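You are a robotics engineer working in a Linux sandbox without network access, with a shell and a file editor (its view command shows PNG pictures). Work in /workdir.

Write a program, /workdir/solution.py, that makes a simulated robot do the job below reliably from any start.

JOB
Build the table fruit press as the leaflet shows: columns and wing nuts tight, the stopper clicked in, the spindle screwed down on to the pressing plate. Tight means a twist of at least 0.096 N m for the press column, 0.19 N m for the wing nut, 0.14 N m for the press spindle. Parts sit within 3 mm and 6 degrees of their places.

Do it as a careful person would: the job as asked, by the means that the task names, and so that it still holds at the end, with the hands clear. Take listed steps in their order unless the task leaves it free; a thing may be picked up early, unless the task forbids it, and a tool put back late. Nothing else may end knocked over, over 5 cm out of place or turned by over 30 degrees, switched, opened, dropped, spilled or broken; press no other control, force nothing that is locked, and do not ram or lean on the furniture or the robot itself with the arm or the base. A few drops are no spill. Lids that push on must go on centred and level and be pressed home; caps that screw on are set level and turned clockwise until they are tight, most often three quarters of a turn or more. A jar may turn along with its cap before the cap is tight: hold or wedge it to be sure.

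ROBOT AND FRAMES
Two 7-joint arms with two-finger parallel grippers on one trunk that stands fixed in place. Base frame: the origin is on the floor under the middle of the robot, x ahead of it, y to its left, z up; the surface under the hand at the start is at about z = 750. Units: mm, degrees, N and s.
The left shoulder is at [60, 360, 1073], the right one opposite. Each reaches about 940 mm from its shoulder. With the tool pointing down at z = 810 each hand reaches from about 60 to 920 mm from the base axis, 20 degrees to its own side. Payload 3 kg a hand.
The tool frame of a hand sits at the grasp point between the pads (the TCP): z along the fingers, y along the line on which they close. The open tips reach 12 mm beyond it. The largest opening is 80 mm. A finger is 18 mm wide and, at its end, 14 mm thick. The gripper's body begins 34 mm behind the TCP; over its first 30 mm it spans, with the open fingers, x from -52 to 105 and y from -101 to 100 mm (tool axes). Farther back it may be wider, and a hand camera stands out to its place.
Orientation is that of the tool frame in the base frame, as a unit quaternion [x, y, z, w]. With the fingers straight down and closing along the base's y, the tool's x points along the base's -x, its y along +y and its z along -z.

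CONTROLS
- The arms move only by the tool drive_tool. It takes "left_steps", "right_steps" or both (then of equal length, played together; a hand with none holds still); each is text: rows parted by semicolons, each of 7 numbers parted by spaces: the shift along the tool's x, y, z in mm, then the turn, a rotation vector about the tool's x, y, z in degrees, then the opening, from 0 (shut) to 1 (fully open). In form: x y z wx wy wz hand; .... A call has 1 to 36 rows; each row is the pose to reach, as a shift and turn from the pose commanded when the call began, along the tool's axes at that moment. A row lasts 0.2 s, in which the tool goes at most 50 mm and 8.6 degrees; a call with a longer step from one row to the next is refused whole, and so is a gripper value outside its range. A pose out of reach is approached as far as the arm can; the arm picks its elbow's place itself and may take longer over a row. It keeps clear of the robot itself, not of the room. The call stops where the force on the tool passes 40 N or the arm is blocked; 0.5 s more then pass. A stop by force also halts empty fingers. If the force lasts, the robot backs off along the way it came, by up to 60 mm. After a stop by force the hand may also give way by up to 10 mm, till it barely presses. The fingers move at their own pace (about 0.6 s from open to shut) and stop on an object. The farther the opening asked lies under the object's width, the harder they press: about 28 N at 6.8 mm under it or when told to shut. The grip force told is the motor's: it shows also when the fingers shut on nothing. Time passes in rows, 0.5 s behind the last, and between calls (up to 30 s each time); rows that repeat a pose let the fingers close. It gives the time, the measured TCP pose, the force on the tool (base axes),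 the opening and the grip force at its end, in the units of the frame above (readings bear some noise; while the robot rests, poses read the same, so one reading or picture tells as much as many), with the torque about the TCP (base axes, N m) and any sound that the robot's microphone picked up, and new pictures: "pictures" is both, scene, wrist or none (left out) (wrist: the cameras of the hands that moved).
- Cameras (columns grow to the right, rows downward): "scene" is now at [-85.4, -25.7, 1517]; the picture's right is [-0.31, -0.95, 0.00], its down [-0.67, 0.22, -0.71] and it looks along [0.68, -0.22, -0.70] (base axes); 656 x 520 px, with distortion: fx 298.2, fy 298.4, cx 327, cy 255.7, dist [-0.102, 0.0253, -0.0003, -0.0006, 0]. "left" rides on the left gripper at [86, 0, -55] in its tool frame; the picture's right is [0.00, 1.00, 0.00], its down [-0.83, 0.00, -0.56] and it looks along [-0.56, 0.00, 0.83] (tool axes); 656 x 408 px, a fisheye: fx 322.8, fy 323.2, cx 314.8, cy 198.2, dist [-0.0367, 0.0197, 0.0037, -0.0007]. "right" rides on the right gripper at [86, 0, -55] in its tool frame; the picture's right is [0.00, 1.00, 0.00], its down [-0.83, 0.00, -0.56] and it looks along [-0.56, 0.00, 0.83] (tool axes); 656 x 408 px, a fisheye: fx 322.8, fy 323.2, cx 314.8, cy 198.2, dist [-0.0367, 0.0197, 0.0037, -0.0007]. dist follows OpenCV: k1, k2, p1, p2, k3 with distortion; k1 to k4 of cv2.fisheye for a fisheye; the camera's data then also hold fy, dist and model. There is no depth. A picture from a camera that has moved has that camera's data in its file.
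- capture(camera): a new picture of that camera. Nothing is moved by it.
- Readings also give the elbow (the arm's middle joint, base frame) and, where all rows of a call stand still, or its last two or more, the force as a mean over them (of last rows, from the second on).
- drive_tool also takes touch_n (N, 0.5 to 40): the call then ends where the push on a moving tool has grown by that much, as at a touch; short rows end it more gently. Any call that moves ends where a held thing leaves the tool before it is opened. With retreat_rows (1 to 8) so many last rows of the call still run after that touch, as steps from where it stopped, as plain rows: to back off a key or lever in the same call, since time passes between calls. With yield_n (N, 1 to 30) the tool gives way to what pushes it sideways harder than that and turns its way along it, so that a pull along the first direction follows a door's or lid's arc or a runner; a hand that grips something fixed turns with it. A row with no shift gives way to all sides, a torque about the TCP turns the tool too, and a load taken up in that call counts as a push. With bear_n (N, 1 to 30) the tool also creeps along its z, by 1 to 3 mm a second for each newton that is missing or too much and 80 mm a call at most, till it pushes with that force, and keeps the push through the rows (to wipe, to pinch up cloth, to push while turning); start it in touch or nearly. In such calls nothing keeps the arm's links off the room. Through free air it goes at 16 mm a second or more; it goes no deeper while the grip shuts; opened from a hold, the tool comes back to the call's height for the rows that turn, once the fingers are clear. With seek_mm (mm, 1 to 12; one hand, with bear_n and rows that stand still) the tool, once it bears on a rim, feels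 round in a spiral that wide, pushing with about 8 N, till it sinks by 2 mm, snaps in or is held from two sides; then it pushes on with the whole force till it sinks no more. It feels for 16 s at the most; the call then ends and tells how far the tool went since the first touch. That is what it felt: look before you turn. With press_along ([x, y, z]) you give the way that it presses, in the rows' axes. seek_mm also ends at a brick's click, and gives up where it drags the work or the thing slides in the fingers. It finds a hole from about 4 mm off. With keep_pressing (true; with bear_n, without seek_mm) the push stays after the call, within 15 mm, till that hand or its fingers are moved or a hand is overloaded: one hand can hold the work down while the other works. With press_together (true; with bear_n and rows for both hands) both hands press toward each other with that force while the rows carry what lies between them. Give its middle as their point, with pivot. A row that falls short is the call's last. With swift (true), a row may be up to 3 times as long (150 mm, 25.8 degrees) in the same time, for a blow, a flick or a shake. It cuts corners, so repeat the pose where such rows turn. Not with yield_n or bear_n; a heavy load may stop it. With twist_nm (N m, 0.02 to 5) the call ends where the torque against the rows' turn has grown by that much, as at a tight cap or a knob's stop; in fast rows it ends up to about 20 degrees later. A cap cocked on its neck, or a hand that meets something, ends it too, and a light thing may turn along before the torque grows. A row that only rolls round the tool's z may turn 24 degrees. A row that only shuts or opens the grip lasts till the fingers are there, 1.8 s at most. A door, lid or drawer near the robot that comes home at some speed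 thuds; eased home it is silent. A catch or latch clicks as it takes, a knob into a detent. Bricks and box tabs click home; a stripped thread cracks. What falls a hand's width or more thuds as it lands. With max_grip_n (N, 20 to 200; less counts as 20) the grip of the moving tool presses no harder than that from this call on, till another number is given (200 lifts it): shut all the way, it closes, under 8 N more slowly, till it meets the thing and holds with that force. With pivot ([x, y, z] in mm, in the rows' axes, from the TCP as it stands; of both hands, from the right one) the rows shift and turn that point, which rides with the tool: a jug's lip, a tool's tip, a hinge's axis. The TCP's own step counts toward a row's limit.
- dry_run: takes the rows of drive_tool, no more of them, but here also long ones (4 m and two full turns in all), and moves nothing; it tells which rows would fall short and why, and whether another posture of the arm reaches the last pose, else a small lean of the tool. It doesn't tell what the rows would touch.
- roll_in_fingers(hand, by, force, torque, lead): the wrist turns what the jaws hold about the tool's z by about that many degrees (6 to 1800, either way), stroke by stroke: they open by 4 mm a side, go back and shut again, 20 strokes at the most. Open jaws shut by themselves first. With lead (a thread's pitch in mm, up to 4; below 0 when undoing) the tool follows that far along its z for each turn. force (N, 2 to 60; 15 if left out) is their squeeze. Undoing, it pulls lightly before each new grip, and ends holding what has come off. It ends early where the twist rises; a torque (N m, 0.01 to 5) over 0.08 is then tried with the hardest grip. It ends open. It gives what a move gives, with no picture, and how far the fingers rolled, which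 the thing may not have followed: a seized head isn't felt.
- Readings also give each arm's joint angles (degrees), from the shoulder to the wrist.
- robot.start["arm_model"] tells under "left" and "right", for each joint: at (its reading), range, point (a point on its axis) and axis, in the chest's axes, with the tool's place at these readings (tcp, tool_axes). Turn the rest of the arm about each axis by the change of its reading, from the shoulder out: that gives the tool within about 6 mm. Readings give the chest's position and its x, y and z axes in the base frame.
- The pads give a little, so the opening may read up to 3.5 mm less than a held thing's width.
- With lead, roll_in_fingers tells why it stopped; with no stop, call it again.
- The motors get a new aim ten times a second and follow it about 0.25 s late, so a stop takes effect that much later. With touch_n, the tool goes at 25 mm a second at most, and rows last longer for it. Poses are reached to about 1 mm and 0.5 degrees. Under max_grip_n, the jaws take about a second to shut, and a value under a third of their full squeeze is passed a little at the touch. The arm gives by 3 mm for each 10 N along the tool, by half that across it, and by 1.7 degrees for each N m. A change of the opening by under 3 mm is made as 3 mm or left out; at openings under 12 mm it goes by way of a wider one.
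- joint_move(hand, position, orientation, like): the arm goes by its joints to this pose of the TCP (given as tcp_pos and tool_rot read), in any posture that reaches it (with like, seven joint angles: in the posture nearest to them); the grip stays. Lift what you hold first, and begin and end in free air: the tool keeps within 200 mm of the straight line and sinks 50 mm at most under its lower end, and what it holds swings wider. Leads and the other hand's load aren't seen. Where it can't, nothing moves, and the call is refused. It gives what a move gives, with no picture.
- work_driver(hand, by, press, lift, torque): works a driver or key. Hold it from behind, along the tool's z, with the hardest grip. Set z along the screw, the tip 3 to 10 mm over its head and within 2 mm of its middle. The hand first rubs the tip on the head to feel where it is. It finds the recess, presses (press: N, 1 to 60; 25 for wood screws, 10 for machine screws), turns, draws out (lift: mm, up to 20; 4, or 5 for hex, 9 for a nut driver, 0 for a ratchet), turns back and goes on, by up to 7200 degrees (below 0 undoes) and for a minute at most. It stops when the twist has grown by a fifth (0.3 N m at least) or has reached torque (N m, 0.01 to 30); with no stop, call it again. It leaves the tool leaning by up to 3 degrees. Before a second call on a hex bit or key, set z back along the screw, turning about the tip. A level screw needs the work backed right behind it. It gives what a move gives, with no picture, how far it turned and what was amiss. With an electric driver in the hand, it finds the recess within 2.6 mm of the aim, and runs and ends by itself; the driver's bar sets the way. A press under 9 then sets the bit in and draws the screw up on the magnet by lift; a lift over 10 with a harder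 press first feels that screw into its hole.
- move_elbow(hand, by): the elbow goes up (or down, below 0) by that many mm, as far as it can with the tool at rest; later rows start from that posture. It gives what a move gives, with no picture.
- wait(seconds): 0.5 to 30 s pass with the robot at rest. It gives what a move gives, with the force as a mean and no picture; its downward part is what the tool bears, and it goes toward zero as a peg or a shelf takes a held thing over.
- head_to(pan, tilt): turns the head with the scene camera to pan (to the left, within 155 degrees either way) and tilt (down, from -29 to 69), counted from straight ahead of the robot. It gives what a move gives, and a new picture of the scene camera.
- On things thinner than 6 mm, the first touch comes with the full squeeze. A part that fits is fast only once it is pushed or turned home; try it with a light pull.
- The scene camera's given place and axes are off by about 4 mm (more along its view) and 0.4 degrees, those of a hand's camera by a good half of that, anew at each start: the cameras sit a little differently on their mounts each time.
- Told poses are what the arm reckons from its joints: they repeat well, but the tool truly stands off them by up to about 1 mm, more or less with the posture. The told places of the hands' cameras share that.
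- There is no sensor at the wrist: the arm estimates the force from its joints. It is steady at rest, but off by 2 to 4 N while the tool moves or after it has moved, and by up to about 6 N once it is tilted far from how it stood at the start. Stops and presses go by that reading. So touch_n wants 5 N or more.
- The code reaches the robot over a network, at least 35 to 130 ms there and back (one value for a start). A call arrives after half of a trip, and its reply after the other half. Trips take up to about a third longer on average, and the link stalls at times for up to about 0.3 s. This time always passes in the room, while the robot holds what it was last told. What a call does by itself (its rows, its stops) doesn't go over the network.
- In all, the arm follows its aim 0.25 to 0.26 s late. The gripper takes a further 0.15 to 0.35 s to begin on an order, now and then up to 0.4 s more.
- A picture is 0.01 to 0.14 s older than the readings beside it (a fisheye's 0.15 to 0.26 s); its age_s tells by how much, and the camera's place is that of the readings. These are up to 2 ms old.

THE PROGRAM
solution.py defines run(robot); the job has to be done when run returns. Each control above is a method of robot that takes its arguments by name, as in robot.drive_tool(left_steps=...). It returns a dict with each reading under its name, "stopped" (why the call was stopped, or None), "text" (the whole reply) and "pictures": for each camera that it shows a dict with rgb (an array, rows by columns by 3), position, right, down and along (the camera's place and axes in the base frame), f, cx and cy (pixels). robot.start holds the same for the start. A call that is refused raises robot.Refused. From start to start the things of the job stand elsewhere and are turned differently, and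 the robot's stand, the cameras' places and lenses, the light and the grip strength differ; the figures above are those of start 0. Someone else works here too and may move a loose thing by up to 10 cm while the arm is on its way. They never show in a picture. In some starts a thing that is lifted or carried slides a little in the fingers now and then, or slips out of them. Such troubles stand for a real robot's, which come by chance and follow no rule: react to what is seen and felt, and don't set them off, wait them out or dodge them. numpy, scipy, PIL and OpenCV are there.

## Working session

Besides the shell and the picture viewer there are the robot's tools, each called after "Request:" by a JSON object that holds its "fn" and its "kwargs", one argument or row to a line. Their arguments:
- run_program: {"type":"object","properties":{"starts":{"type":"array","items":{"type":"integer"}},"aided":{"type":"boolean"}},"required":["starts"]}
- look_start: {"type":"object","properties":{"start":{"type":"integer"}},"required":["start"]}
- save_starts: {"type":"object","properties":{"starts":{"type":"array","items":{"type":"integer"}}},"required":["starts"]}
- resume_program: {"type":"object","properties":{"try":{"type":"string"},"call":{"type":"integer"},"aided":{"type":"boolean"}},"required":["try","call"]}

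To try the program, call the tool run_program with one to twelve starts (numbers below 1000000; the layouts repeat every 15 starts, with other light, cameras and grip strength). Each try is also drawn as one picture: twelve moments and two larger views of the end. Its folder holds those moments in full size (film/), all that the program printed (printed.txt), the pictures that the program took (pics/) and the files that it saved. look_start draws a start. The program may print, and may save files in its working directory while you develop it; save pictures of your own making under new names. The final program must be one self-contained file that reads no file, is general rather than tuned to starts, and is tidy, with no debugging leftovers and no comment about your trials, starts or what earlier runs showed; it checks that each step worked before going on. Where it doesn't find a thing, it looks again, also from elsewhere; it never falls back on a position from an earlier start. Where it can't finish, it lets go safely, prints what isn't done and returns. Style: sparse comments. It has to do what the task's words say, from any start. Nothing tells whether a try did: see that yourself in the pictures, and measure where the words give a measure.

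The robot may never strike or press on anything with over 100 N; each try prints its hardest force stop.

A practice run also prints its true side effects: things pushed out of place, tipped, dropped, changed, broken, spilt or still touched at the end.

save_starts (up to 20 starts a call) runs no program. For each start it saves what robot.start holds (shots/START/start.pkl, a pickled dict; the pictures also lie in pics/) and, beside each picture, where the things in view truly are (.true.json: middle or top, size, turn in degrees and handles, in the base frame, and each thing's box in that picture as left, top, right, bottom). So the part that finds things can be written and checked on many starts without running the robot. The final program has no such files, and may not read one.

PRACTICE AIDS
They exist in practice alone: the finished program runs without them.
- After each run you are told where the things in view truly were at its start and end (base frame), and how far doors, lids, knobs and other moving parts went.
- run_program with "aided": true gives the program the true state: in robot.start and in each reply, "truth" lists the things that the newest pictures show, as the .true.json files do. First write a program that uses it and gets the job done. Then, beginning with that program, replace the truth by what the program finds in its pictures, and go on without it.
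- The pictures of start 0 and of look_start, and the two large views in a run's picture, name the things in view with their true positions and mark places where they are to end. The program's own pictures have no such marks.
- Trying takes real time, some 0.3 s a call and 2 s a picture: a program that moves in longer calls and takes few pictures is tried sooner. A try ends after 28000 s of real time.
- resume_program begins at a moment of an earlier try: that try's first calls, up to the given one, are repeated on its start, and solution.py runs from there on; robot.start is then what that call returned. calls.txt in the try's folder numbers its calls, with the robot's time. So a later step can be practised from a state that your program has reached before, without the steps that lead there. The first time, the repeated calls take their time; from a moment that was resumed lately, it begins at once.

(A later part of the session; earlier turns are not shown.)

```bash
cd /workdir; cat src/10_motion.py
```

```text
"""Builds the table fruit press in the order of its leaflet."""
import collections
import functools
import itertools

import cv2
import numpy as np
from scipy.ndimage import gaussian_filter1d
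from scipy.spatial.transform import Rotation

X, Y, Z = np.eye(3)
DOWN = np.diag([-1.0, 1.0, -1.0])
norm = np.linalg.norm


class Trouble(Exception):
    """A step went wrong and may be tried again after a new look."""


class Dropped(Trouble):
    """The part left the fingers."""


# ---------------------------------------------------------------- geometry

def turn(axis, degrees):
    return Rotation.from_rotvec(np.multiply(axis, degrees), degrees=True).as_matrix()


def rotvec(matrix):
    return Rotation.from_matrix(matrix).as_rotvec(degrees=True)


def dot(a, b):
    return (a * b).sum(-1)


def unit(vectors):
    return vectors / np.maximum(norm(vectors, axis=-1, keepdims=True), 1e-9)


def frame(at=(0, 0, 0), rot=np.eye(3)):
    pose = np.eye(4)
    pose[:3, :3], pose[:3, 3] = rot, at
    return pose


def inverse(pose):
    return frame(-pose[:3, :3].T @ pose[:3, 3], pose[:3, :3].T)


def carry(pose, points):
    """Points given in a pose's frame, or in that of each of many poses."""
    if pose.ndim > 2:
        return points @ pose[:, :3, :3].transpose(0, 2, 1) + pose[:, None, :3, 3]
    return np.asarray(points, float) @ pose[:3, :3].T + pose[:3, 3]


def nudge(change):
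    return frame(change[:3], turn(change[3:], 1))


def spun(pose, axis, degrees, about=(0, 0, 0)):
    """A pose turned about a line that is given in its own frame."""
    return pose @ frame(about, turn(axis, degrees)) @ frame(np.negative(about))


def moved(pose, shift):
    return frame(pose[:3, 3] + shift, pose[:3, :3])


def at_height(pose, z):
    return moved(pose, (z - pose[2, 3]) * Z)


def heading(degrees):
    return turn(Z, degrees)[:, 0]


def bearing(vector):
    return np.degrees(np.arctan2(vector[1], vector[0]))


def wrap(degrees, period=360):
    return (degrees + period / 2) % period - period / 2


def between(a, b):
    """The shortest rotation from direction a to direction b, as a rotation vector."""
    axis = np.cross(a, b)
    return axis * np.degrees(np.arctan2(norm(axis), np.dot(a, b))) / max(norm(axis), 1e-12)


def tilt(pose):
    return norm(between(pose[:3, 2], Z))


def downward(pose):
    return -pose[2, :3]


def upright(at, yaw):
    return frame(at, turn(Z, yaw) @ DOWN)


# ---------------------------------------------------------------- arms

class Arm:
    """One arm. Rows count from the commanded pose, so that pose is tracked as `aim`.

    `load` is the part in the fingers, `hold` its pose in the tool's frame, `lens` the camera's mounting error.
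    `shunned` are tool poses that went wrong.
    """

    def __init__(self, robot, side):
        self.robot, self.side = robot, side
        model = robot.start['arm_model'][side]
        self.shoulder = np.add(model['point'][0], robot.start['chest position'])
        self.mid_roll = np.sign(model['axis'][6][2]) * np.mean(model['range'][6])
        self.load = self.hold = self.grasp = None
        self.lens, self.clicked, self.shunned = np.eye(4), False, []
        self.read(robot.start)
        self.aim, self.opening = self.pose, self.gap

    def read(self, reply):
        side = self.side
        self.pose = frame(reply[side + '_tcp_pos'], Rotation.from_quat(reply[side + '_tool_rot']).as_matrix())
        self.gap = reply[side + '_finger_gap']
        self.swivel = reply[side + '_joint angles'][2]
        self.stopped = reply['stopped'] or ''
        self.clicked |= any(sound in str(reply.get('heard')) for sound in ('snap', 'click'))

    def view(self):
        return View(self.robot.capture(camera=self.side)['pictures'][self.side], self.lens, self.gap)

    def posture(self, poses):
        """With the elbow up: the wrist's distance, its outward bend, its roll from the middle, and points in the arm."""
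        x, y, z, at = np.moveaxis(poses[..., :3, :], -1, 0)
        hub = at - 207 * z - self.shoulder
        wrist = hub - 88 * unit(hub - dot(hub, z)[..., None] * z)
        far, out = norm(wrist, axis=-1), unit(wrist * [1, 1, 0])

        def sloping(angle):
            return out * np.cos(angle)[..., None] + Z * np.sin(angle)[..., None]

        slope = np.arcsin(wrist[..., 2] / far) - np.arccos(np.clip((far ** 2 + 393 ** 2 - 327 ** 2) / (786 * far), -1, 1))
        bend = np.degrees(np.arcsin(dot(z, sloping(slope + np.radians(78)))))
        forearm = sloping(np.maximum(slope - np.radians(12), np.arctan2(z[..., 2], dot(z, out)) + np.radians(15)))
        roll = wrap(np.degrees(np.arctan2(-dot(forearm, y), -dot(forearm, x))) - self.mid_roll)
        points = np.stack([hub + 60 * z, hub, wrist, wrist - 110 * sloping(slope), wrist - 220 * sloping(slope)], -2)
        return far, bend, roll, points + self.shoulder

    def in_reach(self, pose):
        return moved(pose, 1.1 * max(0, self.posture(pose)[0] - 713) * unit((self.shoulder - pose[:3, 3]) * [1, 1, 0]))

    def split(self, pose):
        """Place, lean and yaw of a pose, the yaw wound as the wrist has to wind it."""
        lean = between(-Z, pose[:3, 2])
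        yaw = bearing(-(turn(lean, 1).T @ pose[:3, 0]))
        wound = bearing(pose[:3, 3] - self.shoulder) + self.mid_roll + self.posture(pose)[2]
        return np.r_[pose[:3, 3], lean, wound + wrap(yaw - wound)]

    def steps(self, start, goals, step, degrees):
        poses, old = [], self.split(start)
        for goal in goals:
            new = self.split(goal)
            change = new - old
            count = max(1, int(np.ceil(max(norm(change[:3]) / step, norm(change[3:]) / degrees) - 1e-6)))
            states = [old + change * k / count for k in range(1, count + 1)]
            poses += [frame(state[:3], turn(state[3:6], 1) @ turn(Z, state[6]) @ DOWN) for state in states]
            old = new
        return poses

    def rows(self, poses, openings):
        lines, spin = [], np.zeros(3)
        for pose, opening in zip(poses, openings):
            step = inverse(self.aim) @ pose
            short = rotvec(step[:3, :3])
            spin = min(short, short * (1 - 360 / max(norm(short), 1e-9)), key=lambda v: norm(v - spin))
            lines.append(' '.join('%.3f' % v for v in (*step[:3, 3], *spin, np.clip(opening / 80, 0, 1))))
        return {self.side + '_steps': ';'.join(lines)}

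    def can_pass(self, goals):
        poses = self.steps(self.aim, goals, 200, 40)
        try:
            return 'fall short' not in self.robot.dry_run(**self.rows(poses, [self.opening] * len(poses)))['text']
        except self.robot.Refused:
            return True

    def check_load(self):
        if self.load and self.opening == 0 and ('left the tool' in self.stopped or self.gap < 0.4 * self.grasp.width):
            raise Dropped('it left the fingers')

    def drive(self, poses, openings, **options):
        """Plays rows; tells whether the last one was reached."""
        if len(poses) > 36:
            return self.drive(poses[:30], openings[:30], **options) and self.drive(poses[30:], openings[30:], **options)
        self.read(self.robot.drive_tool(**self.rows(poses, openings), **options))
        self.opening = openings[-1]
        miss = inverse(poses[-1]) @ self.pose
        reached = not self.stopped and norm(miss[:3, 3]) < 4 and norm(rotvec(miss[:3, :3])) < 4
        if 'on the row' in self.stopped and 'touch_n' in options:
            start, way = self.aim[:3, 3], unit(poses[-1][:3, 3] - self.aim[:3, 3])
            self.aim = moved(self.aim, way * dot(self.pose[:3, 3] - start, way))
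        else:
            self.aim = poses[-1] if reached else self.pose
        self.check_load()
        return reached

    def move(self, goal, step=20, rest=0, **options):
        poses = self.steps(self.aim, [goal], step, 8) + [goal] * rest
        return self.drive(poses, [self.opening] * len(poses), **options)

    def shift(self, by, **options):
        return self.move(moved(self.aim, by), **options)

    def feel(self, by, newtons=6):
        """A guarded straight move; tells whether it touched."""
        return not self.shift(by, step=4.5, touch_n=newtons)

    def settle(self, goal, point=(0, 0, 0), within=0.3):
        """Takes out the tracking error of a point that rides with the tool."""
        for _ in range(3):
            miss = carry(goal, point) - carry(self.pose, point)
            if norm(miss * [1, 1, 0.5]) < within:
                break
            self.shift(0.8 * miss)

    def fingers(self, opening):
        self.drive([self.aim] * 2, [opening] * 2)

    def bear(self, newtons, **options):
        along = [float(v) for v in self.aim[:3, :3].T @ -Z]
        still = self.rows([self.aim] * 4, [self.opening] * 4)
        self.read(self.robot.drive_tool(**still, bear_n=newtons, press_along=along, **options))
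        self.aim = self.pose if self.stopped else at_height(self.aim, self.pose[2, 3] - 0.3 * newtons)
        self.check_load()

    def rolled(self, start, degrees, sink, rate):
        """Rows that turn about the tool's own axis, clockwise from above when it points down."""
        count = int(np.ceil(abs(degrees) / rate))
        return [start @ frame(Z * sink * k / count, turn(Z, degrees * k / count)) for k in range(1, count + 1)]

    def tighten(self, degrees, torque, lead):
        self.read(self.robot.roll_in_fingers(hand=self.side, by=degrees, force=20, torque=torque, lead=lead))
        self.aim, self.opening = self.pose, self.gap
        return 'twist' in self.stopped

    def raise_elbow(self):
        if abs(self.swivel) > 35:
            self.read(self.robot.move_elbow(hand=self.side, by=300))
            self.aim = self.pose
```

```bash
cd /workdir; cat src/20_shapes.py src/30_vision.py
```

```text
# ---------------------------------------------------------------- shapes

def prism(outline, low, high, pose=np.eye(4), smooth=False, hollow=False, seen=True, hard=True):
    """A convex solid: its face planes and points along its edges.

    An edge point is a row of place, direction, two face normals, sharpness and length.
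    """
    ring = np.c_[np.array(outline, float), np.zeros(len(outline))]
    sides = np.roll(ring, -1, 0) - ring
    normals = np.cross(sides, Z) / norm(sides, axis=1)[:, None]
    facing = -normals if hollow else normals
    spacing = 3 if seen else 8
    rows = []

    def edge(start, way, one, two, sharp, bulge=False):
        count = max(1, round(norm(way) / spacing))
        for k in range(count):
            point, along = start + way * (k + 0.5) / count, way / norm(way)
            if bulge:
                point[:2] *= norm(start[:2]) / norm(point[:2])
                along = np.cross(Z, point) / norm(point[:2])
            rows.append([*point, *along, *one, *two, sharp, norm(way) / count])

    for k, corner in enumerate(ring):
        edge(corner + low * Z, sides[k], facing[k], -Z, True, smooth)
        edge(corner + high * Z, sides[k], facing[k], Z, True, smooth)
        if not hollow:
            edge(corner + low * Z, (high - low) * Z, facing[k - 1], facing[k], not smooth)
    edges = np.array(rows)
    edges[:, :12] = (edges[:, :12].reshape(-1, 3) @ pose[:3, :3].T).reshape(-1, 12)
    edges[:, :3] += pose[:3, 3]
    planes = np.r_[np.c_[normals, -(normals * ring).sum(1)], [[0, 0, -1, low], [0, 0, 1, -high]]]
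    planes = planes[np.arange(18) % len(planes)] @ inverse(pose)
    return dict(edges=edges, planes=planes, seen=seen, hard=hard and not hollow)


def block(x0, x1, y0, y1, z0, z1, pose=np.eye(4), **how):
    return prism([(x0, y0), (x1, y0), (x1, y1), (x0, y1)], z0, z1, pose, **how)


def rod(radius, low, high, x=0, y=0, rot=np.eye(3), z=0, **how):
    outline = [radius * heading(a)[:2] for a in np.arange(16) * 22.5]
    return prism(outline, low, high, frame((x, y, z), rot), smooth=True, **how)


def tube(inner, outer, low, high):
    """A ring: round edges for the eye, straight pieces for what it hides and blocks."""
    a, b = heading(-15)[:2], heading(15)[:2]
    pieces = [prism([inner * 1.04 * a, outer * a, outer * b, inner * 1.04 * b], low, high,
                    frame(rot=turn(Z, 30 * k)), seen=False) for k in range(12)]
    return [rod(outer, low, high, hard=False), rod(inner, low, high, hollow=True), *pieces]


class Shape:
    def __init__(self, *solids):
        hard = [solid for solid in solids if solid['hard']]
        self.edges = np.concatenate([solid['edges'] for solid in solids if solid['seen']] or [np.zeros((0, 14))])
        self.planes = np.array([solid['planes'] for solid in hard])
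        self.pieces = [solid['edges'][:, :3] for solid in hard]
        self.points = np.concatenate(self.pieces)
        self.middle = (self.points.min(0) + self.points.max(0)) / 2
        self.radius = norm(self.points - self.middle, axis=1).max()


class Thing:
    def __init__(self, shape, pose):
        self.shape, self.pose = shape, pose

    @property
    def middle(self):
        return carry(self.pose, self.shape.middle)


# Sizes are those of the kit. Parts have their origin at the foot, with z up as they are mounted.
SIDEWAYS = turn(X, 90)
POCKETS = [frame(50 * heading(36 * k), turn(Z, 36 * k)) for k in range(10)]
SLOTS = [frame((x, 188 + 46 * k, 4)) for k in range(5) for x in (-78, -22)]
WING = [(7, 1.5), (19.4, 13), (18.7, 20.4), (12, 20.2), (7, 9)]

BASE = Shape(
    *tube(82, 85, 18, 40), *tube(42, 59.6, 24, 40), rod(82, 18, 24, seen=False),
    *[block(-4.6, 4.6, -11.6, 11.6, 24, 40, pocket, hollow=True) for pocket in POCKETS],
    *[block(-69.7, 69.7, y - 13.5, y + 13.5, 0, 17.6) for y in (-105, 105)],
    *[block(-15.4, 15.4, y - 18.5, y + 18.5, 17.6, 35.4) for y in (-102.6, 102.6)],
    *[rod(3.8, 35.4, 49.5, 0, y) for y in (-105, 105)],
    rod(10, 23, 24.5, -71), rod(5.3, 24, 24.5, -71, hollow=True))
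BOARD = Shape(
    block(-140, 190, -410, 410, -12, 0),
    block(-102, -78, -202, -178, 0, 12.3), rod(5, 0, 12.3, -90, -190, hollow=True),
    block(-33.3, 3.3, -323.3, -286.7, 0, 26), rod(6.2, 0, 26, -15, -305, hollow=True),
    *[rod(3.5, 0, 8, x, y) for x, y in ((-90, -270), (-90, -340), (-15, -190), (50, -190))],
    *[block(135, 165, y - 5, y + 5, 0, 10) for y in (-50, 50)],
    *[block(x - 6, x + 6, y - 14.7, y + 14.7, 0, 8.7) for x in (-77, 77) for y in (-105, 105)],
    *[block(-49.5, 49.5, y - 6, y + 6, 0, 8.7) for y in (-127, 127)],
    block(-89.6, -10.4, 170, 390, 0, 17.5),
    *[block(-4.8, 4.8, -12, 12, 0, 13.5, slot, hollow=True) for slot in SLOTS])
LABEL = Shape(block(-133, -111, -55, 55, 0, 0.3))
TABLE = Shape(block(0, 825, -618, 618, -5, 0))
LEAFLET = Shape(block(0, 4, -210, 210, 3, 301, frame(rot=turn(Y, 29))))

STOPPER = Shape(rod(4.7, 0, 7), rod(7.7, 7, 25), rod(9, 25, 38.4))
COLUMN = Shape(rod(8, 0, 97), rod(4, 97, 127))
SLAT = Shape(block(-4.3, 4.3, -11.5, 11.5, 0, 84.5))
HOOP = Shape(rod(58.2, 0, 18.8, hard=False), rod(46.4, 16, 18.8, hollow=True), *tube(46.4, 60, 0, 18.8)[2:],
             block(58.2, 77, -6.6, 6.6, 0, 19), block(-77, -58.2, -6.6, 6.6, 0, 19))
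PLATE = Shape(rod(40.5, 0, 12), rod(14, 12, 98.5))
BAR = Shape(block(-15, 15, -120, 120, 0, 18), rod(13, 18, 22), rod(6.5, 0, 22, hollow=True),
            *[rod(4.5, 0, 18, 0, y, hollow=True) for y in (-105, 105)])
NUT = Shape(rod(8.3, 0, 10.1), rod(4, 0, 10.1, hollow=True),
            *[prism(WING, -1.75, 1.75, frame(rot=turn(Z, a) @ SIDEWAYS)) for a in (0, 180)])
SPINDLE = Shape(rod(5, 0, 60), rod(10, 60, 79.5), rod(4.8, -41, 41, rot=turn(Y, 90), z=71.7))

FINGER = Shape(block(-9, 9, 0, 14, -7, 12, seen=False),
               prism([(0, -7), (14, -7), (26, -25), (26, -34), (8, -34)][::-1], -10, 10,
                     frame(rot=np.array([Y, Z, X]).T), seen=False))
PAD = Shape(block(-8.7, 8.7, 0, 9.3, -6.3, 8.8), block(8.6, 8.7, 9.3, 14.2, -6, 9))
PAD.edges = PAD.edges[(PAD.edges[:, 1] > 2) & ((PAD.edges[:, 1] < 9) | (PAD.edges[:, 0] > 8.65) & (PAD.edges[:, 5] > 0.9))]
PALM = Shape(block(-22, 22, -102, 102, -100, -33, seen=False), block(-54, -22, -20, 20, -86, -43, seen=False))
CAMERA = Shape(block(70, 110, -17, 17, -84, -45, seen=False), block(22, 70, -15, 15, -100, -72, seen=False))
LENS = frame((86, 0, -55), np.array([[0, -0.8265, -0.563], [1, 0, 0], [0, -0.563, 0.8265]]))


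def fingers(gap):
    return [frame(gap / 2 * y, np.array([X, y, Z])) for y in (Y, -Y)]


# ---------------------------------------------------------------- pictures

BINS = 8
LENS_SPREAD = (4, 4, 4, 0.5, 0.5, 0.5)


def pierced(points, eye, planes):
    """Which lines of sight from the points to the eye pass through one of the solids."""
    if not len(planes) or not len(points):
        return np.zeros(len(points), bool)
    flat = planes.reshape(-1, 4).astype(np.float32)
    near = (points.astype(np.float32) @ flat[:, :3].T + flat[:, 3] + 0.5).reshape(len(points), *planes.shape[:2])
    far = (flat[:, :3] @ eye.astype(np.float32) + flat[:, 3] + 0.5).reshape(planes.shape[:2])
    crossing = near / (near - far + 1e-9)
    enter = np.where(near > 0, np.where(far < 0, crossing, 2), 0).max(2)
    leave = np.where(far > 0, crossing, 1).min(2)
    return (enter < leave).any(1)


class View:
    """A picture from a hand's camera, with the edges in it."""

    def __init__(self, picture, correction=np.eye(4), gap=None):
        self.rgb = picture['rgb'].astype(np.float32)
        self.focal = np.array([picture['f'], picture.get('fy', picture['f'])])
        self.centre = np.array([picture['cx'], picture['cy']])
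        self.dist = picture['dist']
        self.fisheye = picture.get('model') == 'fisheye'
        axes = Rotation.from_matrix(np.array([picture[k] for k in ('right', 'down', 'along')]).T).as_matrix()
        self.told = frame(picture['position'], axes)
        self.pose = self.told @ correction
        self.gap, self.hand = gap, []
        if gap is not None:
            tool = self.told @ inverse(LENS)
            self.hand = [Thing(PALM, tool)] + [Thing(FINGER, tool @ finger) for finger in fingers(gap - 1)]
        self.hidden = self.strange = self.gaps = self.maps = None

    @property
    def eye(self):
        return self.pose[:3, 3]

    def pixels(self, local):
        x, y, z = local[..., 0], local[..., 1], local[..., 2]
        k, r = self.dist, np.hypot(x, y) + 1e-9
        if self.fisheye:
            angle = np.minimum(np.arctan2(r, z), 1.5)
            s = angle * angle
            bent = angle * (1 + s * (k[0] + s * (k[1] + s * (k[2] + s * k[3]))))
        else:
            slope = np.minimum(r / np.maximum(z, 1e-6), 2)
            s = slope * slope
            bent = slope * (1 + s * (k[0] + s * (k[1] + s * k[4])))
        return local[..., :2] * (bent / r)[..., None] * self.focal + self.centre

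    def project(self, points):
        return self.pixels((points - self.eye) @ self.pose[:3, :3])

    def inside(self, uv, border=5):
        size = np.array(self.rgb.shape[1::-1])
        return ((uv > border) & (uv < size - 1 - border)).all(-1) & (norm(uv - self.centre, axis=-1) < 345 - border)

    def cell(self, uv):
        return (np.clip(uv[..., 1] + 0.5, 0, self.rgb.shape[0] - 1).astype(int),
                np.clip(uv[..., 0] + 0.5, 0, self.rgb.shape[1] - 1).astype(int))

    def shows(self, point):
        uv = self.project(point)
        return self.inside(uv, 12) and not self.hidden[self.cell(uv)]

    def blockers(self, things, at, radius):
        """The planes of the solids that may stand between the camera and a ball."""
        found = [np.zeros((0, 18, 4))]
        for thing in things + self.hand:
            planes = thing.shape.planes @ inverse(thing.pose)
            ends = planes @ np.array([[*at, 1], [*self.eye, 1]]).T
            steps = np.linspace(0, 1, 25)
            distance = (ends[..., :1] * (1 - steps) + ends[..., 1:] * steps).max(1)
            found.append(planes[(distance < radius * (1 - steps) + norm(at - self.eye) / 48).any(1)])
        return np.concatenate(found)

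    def outline(self, shape, pose, blockers=None, most=None):
        """The visible edge points of a shape: places, directions and lengths."""
        edges = shape.edges
        eye = carry(inverse(pose), self.eye)
        sight = eye - edges[:, :3]
        one, two = (sight * edges[:, 6:9]).sum(1) > 0, (sight * edges[:, 9:12]).sum(1) > 0
        edges = edges[(one != two) | (one & (edges[:, 12] > 0))]
        stride = -(-len(edges) // most) if most and len(edges) else 1
        edges = edges[::stride]
        points = carry(pose, edges[:, :3])
        keep = self.inside(self.project(points))
        if blockers is not None:
            keep[keep] = ~pierced(points[keep], self.eye, np.r_[shape.planes @ inverse(pose), blockers])
        return points[keep], edges[keep, 3:6] @ pose[:3, :3].T, edges[keep, 13] * stride

    def across(self, points, directions):
        """Pixels of edge points, the unit normals there, and pixels to the millimetre along the edge."""
        uv = self.project(points)
        along = (self.project(points + 0.1 * directions) - uv) * 10
        scale = norm(along, axis=-1) + 1e-9
        return uv, along[..., ::-1] * [-1, 1] / scale[..., None], scale

    def trace(self, uv, normals, reach):
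        """How far along each normal the picture has its edge, and how clear that edge is."""
        steps = np.arange(-reach - 2, reach + 2.1, 0.5)
        profile = 0
        for side in (-1, 0, 1):
            grid = uv[:, None] + normals[:, None] * steps[:, None] + side * (normals[:, ::-1] * [-1, 1])[:, None]
            profile = profile + cv2.remap(self.rgb, grid.astype(np.float32), None, cv2.INTER_LINEAR) / 3
        slope = norm(gaussian_filter1d(profile, 1.4, axis=1, order=1), axis=2)
        contrast = slope / (profile.mean((1, 2))[:, None] + 40)
        peak = (slope[:, 1:-1] >= slope[:, :-2]) & (slope[:, 1:-1] > slope[:, 2:]) & (abs(steps[1:-1]) <= reach)
        worth = peak * np.sqrt(contrast[:, 1:-1]) * np.exp(-(steps[1:-1] / reach) ** 2)
        rows, best = np.arange(len(uv)), worth.argmax(1) + 1
        a, b, c = slope[rows, best - 1], slope[rows, best], slope[rows, best + 1]
        offset = steps[best] + 0.5 * np.clip((a - c) / (2 * (a - 2 * b + c) - 1e-9), -1, 1)
        return offset, np.clip(contrast[rows, best] / 0.03 - 0.35, 0, 1) * (worth.max(1) > 0)

    def edges(self):
        """Edge pixels by direction."""
        soft = cv2.GaussianBlur(self.rgb, (0, 0), 0.8)
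        gx, gy = (cv2.Sobel(soft, cv2.CV_32F, *order, scale=0.125) for order in ((1, 0), (0, 1)))
        xx, yy, xy = (gx * gx).sum(2), (gy * gy).sum(2), (gx * gy).sum(2)
        angle = 0.5 * np.arctan2(2 * xy, xx - yy)
        size = np.sqrt((xx + yy + np.hypot(xx - yy, 2 * xy)) / 2) / (cv2.blur(soft.mean(2), (5, 5)) + 40)
        low = max(0.022, 3.2 * np.percentile(size, 35))
        thin = cv2.Canny((1000 * size * np.cos(angle)).astype(np.int16), (1000 * size * np.sin(angle)).astype(np.int16),
                         1000 * low, 1700 * low, L2gradient=True) > 0
        return [thin & (abs(wrap(np.degrees(angle) - 180 * k / BINS, 180)) < 19) for k in range(BINS)]

    @staticmethod
    def bin(normals):
        return np.round(np.arctan2(normals[..., 1], normals[..., 0]) * BINS / np.pi).astype(int) % BINS

    def cover(self, things, grow=3):
        """The pixels that the things take up."""
        mask = np.zeros(self.rgb.shape[:2], np.uint8)
        for thing in things:
            for piece in thing.shape.pieces:
                points = carry(thing.pose, piece)
                uv = self.project(points[(points - self.eye) @ self.pose[:3, 2] > -5])
                if len(uv):
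                    cv2.fillConvexPoly(mask, cv2.convexHull(np.round(uv).astype(np.int32)), 1)
        return cv2.dilate(mask, np.ones((2 * grow + 1,) * 2, np.uint8)) > 0

    def explain(self, things):
        """Keeps the edges that the known things do not account for."""
        known = np.zeros((BINS, *self.rgb.shape[:2]), np.uint8)
        for thing in things:
            points, directions, _ = self.outline(thing.shape, thing.pose)
            bins = self.bin(self.across(points, directions)[1])
            for step in np.linspace(-1.5, 1.5, 5):
                known[(bins, *self.cell(self.project(points + step * directions)))] = 1
        known = known | np.roll(known, 1, 0) | np.roll(known, -1, 0)
        self.hidden = self.cover(self.hand + [thing for thing in things if thing.shape in (LABEL, LEAFLET)])
        self.strange = np.array([edges & ~self.hidden & (cv2.dilate(mask, np.ones((5, 5), np.uint8)) == 0)
                                 for edges, mask in zip(self.edges, known)])
        gaps = np.array([cv2.distanceTransform((~edges).astype(np.uint8), cv2.DIST_L2, 3) for edges in self.strange])
        self.gaps, self.maps = np.minimum(8 * gaps + 0.5, 255).astype(np.uint8), {}

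    def support(self, blur):
        """By direction, how much nearer each pixel is to an unexplained edge than chance has it, in percent."""
        blur = 1.4 ** max(0, round(np.log(blur) / np.log(1.4)))
        if blur not in self.maps:
            near = np.round(100 * np.exp(-0.5 * (np.arange(256) / 8 / blur) ** 2)).astype(np.int8)[self.gaps]
            self.maps[blur] = near - cv2.GaussianBlur(near.mean(0, np.float32), (0, 0), 3 + blur).astype(np.int8)
        return self.maps[blur]


def fit(shape, pose, views, things, spread, pivot=None, reaches=(6, 4, 3, 2, 2), lens_spread=None, most=300):
    """Moves a shape till its edges lie on those in the pictures.

    `spread` is how far it may be off, in mm and degrees about the axes of `pivot`. With `lens_spread`
    the views' common mounting error is found along with it.
    """
    pivot = frame(carry(pose, shape.middle)) if pivot is None else pivot
    prior = 1 / np.maximum(np.r_[spread, np.zeros(6) if lens_spread is None else lens_spread], 1e-4) ** 2
    blockers = [view.blockers(things, carry(pose, shape.middle), shape.radius + 5) for view in views]
    change = np.zeros(12)
    if lens_spread is not None:
        lens = inverse(views[0].told) @ views[0].pose
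        change[6:] = [*lens[:3, 3], *rotvec(lens[:3, :3])]
    found = pose
    for reach in reaches:
        slopes, offsets, weights = [np.zeros((0, 12))], [[]], [[]]
        outlines = [(view, 1, view.outline(shape, found, planes, most)) for view, planes in zip(views, blockers)]
        if lens_spread is not None:
            outlines += [(view, 0, view.outline(PAD, view.told @ inverse(LENS) @ finger))
                         for view in views for finger in fingers(view.gap)]
        for view, free, (points, directions, lengths) in outlines:
            if not len(points):
                continue
            uv, normals, scale = view.across(points, directions)
            offset, clear = view.trace(uv, normals, reach)
            pull = np.stack([((view.project(points + 0.1 * axis) - uv) * normals).sum(1) * 10 for axis in np.eye(3)], 1)
            parts = []
            for sign, about in ((free, pivot @ frame(change[:3])), (-1, view.pose)):
                parts += [sign * pull @ about[:3, :3],
                          sign * np.radians(np.cross(points - about[:3, 3], pull)) @ about[:3, :3]]
            slopes.append(np.hstack(parts))
            offsets.append(offset)
            weights.append(clear * np.minimum(lengths * scale / 5, 1) * (1 if free else 10))
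        slopes, offsets, weights = map(np.concatenate, (slopes, offsets, weights))
        step = np.zeros(12)
        for _ in range(5):
            trust = weights / (1 + ((offsets - slopes @ step) / (0.3 * reach)) ** 2) ** 2
            step = np.linalg.solve(slopes.T * trust @ slopes + np.diag(prior), slopes.T * trust @ offsets - prior * change)
        change += step
        found = pivot @ nudge(change[:6]) @ inverse(pivot) @ pose
        if lens_spread is not None:
            for view in views:
                view.pose = view.told @ nudge(change[6:])
    return found


def agreement(shape, pose, views, things):
    """The share of a shape's visible edges that the pictures confirm."""
    good = shown = 0
    for view in views:
        blockers = view.blockers(things, carry(pose, shape.middle), shape.radius)
        points, directions, lengths = view.outline(shape, pose, blockers, 300)
        if len(points):
            uv, normals, scale = view.across(points, directions)
            good += view.support(1)[(view.bin(normals), *view.cell(uv))] @ (lengths * scale) / 100
            shown += lengths @ scale
    return good / (shown + 40)


def sweep(shape, pose, shifts, views, blur, most=None):
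    """How well the pictures bear out a shape at each of the shifts."""
    good, shown = np.zeros(len(shifts)), 40
    for view in views:
        points, directions, lengths = view.outline(shape, pose, np.zeros((0, 18, 4)), most or int(50 + shape.radius))
        if len(points):
            _, normals, scale = view.across(points, directions)
            uv = view.project(points + shifts[:, None])
            support = view.support(blur * view.focal[0] / norm(points - view.eye, axis=1).mean())
            good += (support[(view.bin(normals), *view.cell(uv))] * view.inside(uv)) @ (lengths * scale) / 100
            shown += lengths @ scale
    return good / shown


def grid(xs, ys):
    return np.stack(np.meshgrid(xs, ys, [0.0], indexing='ij'), -1).reshape(-1, 3)


def slide(shape, poses, shifts, views, blur):
    """The best of the poses, at the best of the shifts."""
    scores = np.array([sweep(shape, pose, shifts, views, blur, 250) for pose in poses])
    pose, shift = np.unravel_index(scores.argmax(), scores.shape)
    return moved(poses[pose], shifts[shift])


def refit(shape, pose, views, things, spread, pivot, rivals, shifts):
    """Fits a shape from where it should be and from the best rival pose. Gives the agreement and the pose."""
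    for view in views:
        view.explain(things)
    found = [fit(shape, start, views, things, spread, pivot, (5, 3, 2, 2))
             for start in (pose, slide(shape, rivals, shifts, views, 0.8))]
    scores = [agreement(shape, one, views, things) for one in found]
    best = int(scores[1] > scores[0] + 0.03)
    return scores[best], found[best]


def red_disc(view, height):
    """Where a picture shows a red disc like the press's tray near that height, and how clearly."""
    xs, ys = np.arange(350, 1050, 5), np.arange(-650, 650, 5)
    points = grid(xs, ys) + height * Z
    uv = view.project(points)
    red, green, blue = view.rgb[view.cell(uv)].T
    shown = view.inside(uv) & ((points - view.eye) @ view.pose[:3, 2] > 0)
    mask = ((red > 1.7 * green + 5) & (red > 1.5 * blue) & shown).reshape(len(xs), len(ys)).astype(np.float32)
    radius = 5 * norm(np.mgrid[-26:27, -26:27], axis=0)
    disc, ring = radius < 85, (radius > 100) & (radius < 130)
    score = cv2.filter2D(mask, -1, disc / disc.sum() - 0.5 * ring / ring.sum())
    return points[score.argmax()], score.max()


def find_fingers(views):
    """Sets the views right, roughly, by where they show the black pads end."""
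    side, tip = np.linspace(-5, 8, 6), np.linspace(3, 8, 4)
    dark = np.r_[np.outer(side, Z) + [8.7, 8.5, 0], np.outer(tip, Y) + [8.7, 0, 7.6], np.outer(tip, Y) + [-7.4, 0, -6.3]]
    light = dark + np.repeat([[0, 1.6, 0], [0, 0, 2.4], [-2.6, 0, 0]], [6, 4, 4], 0)
    shifts, score = np.mgrid[-9:9.1:0.75, -9:9.1:0.75, -9:9.1:0.75].reshape(3, -1).T, 0
    for view in views:
        grey = np.log(view.rgb.mean(2) + 10)
        for points, sign in ((light, 1), (dark, -1)):
            points = points + view.gap / 2 * Y
            local = carry(inverse(LENS), np.r_[points, points * [1, -1, 1]])
            score = score + sign * grey[view.cell(view.pixels(local - shifts[:, None]))].sum(1)
    for view in views:
        view.pose = view.told @ frame(shifts[np.argmax(score)])
```

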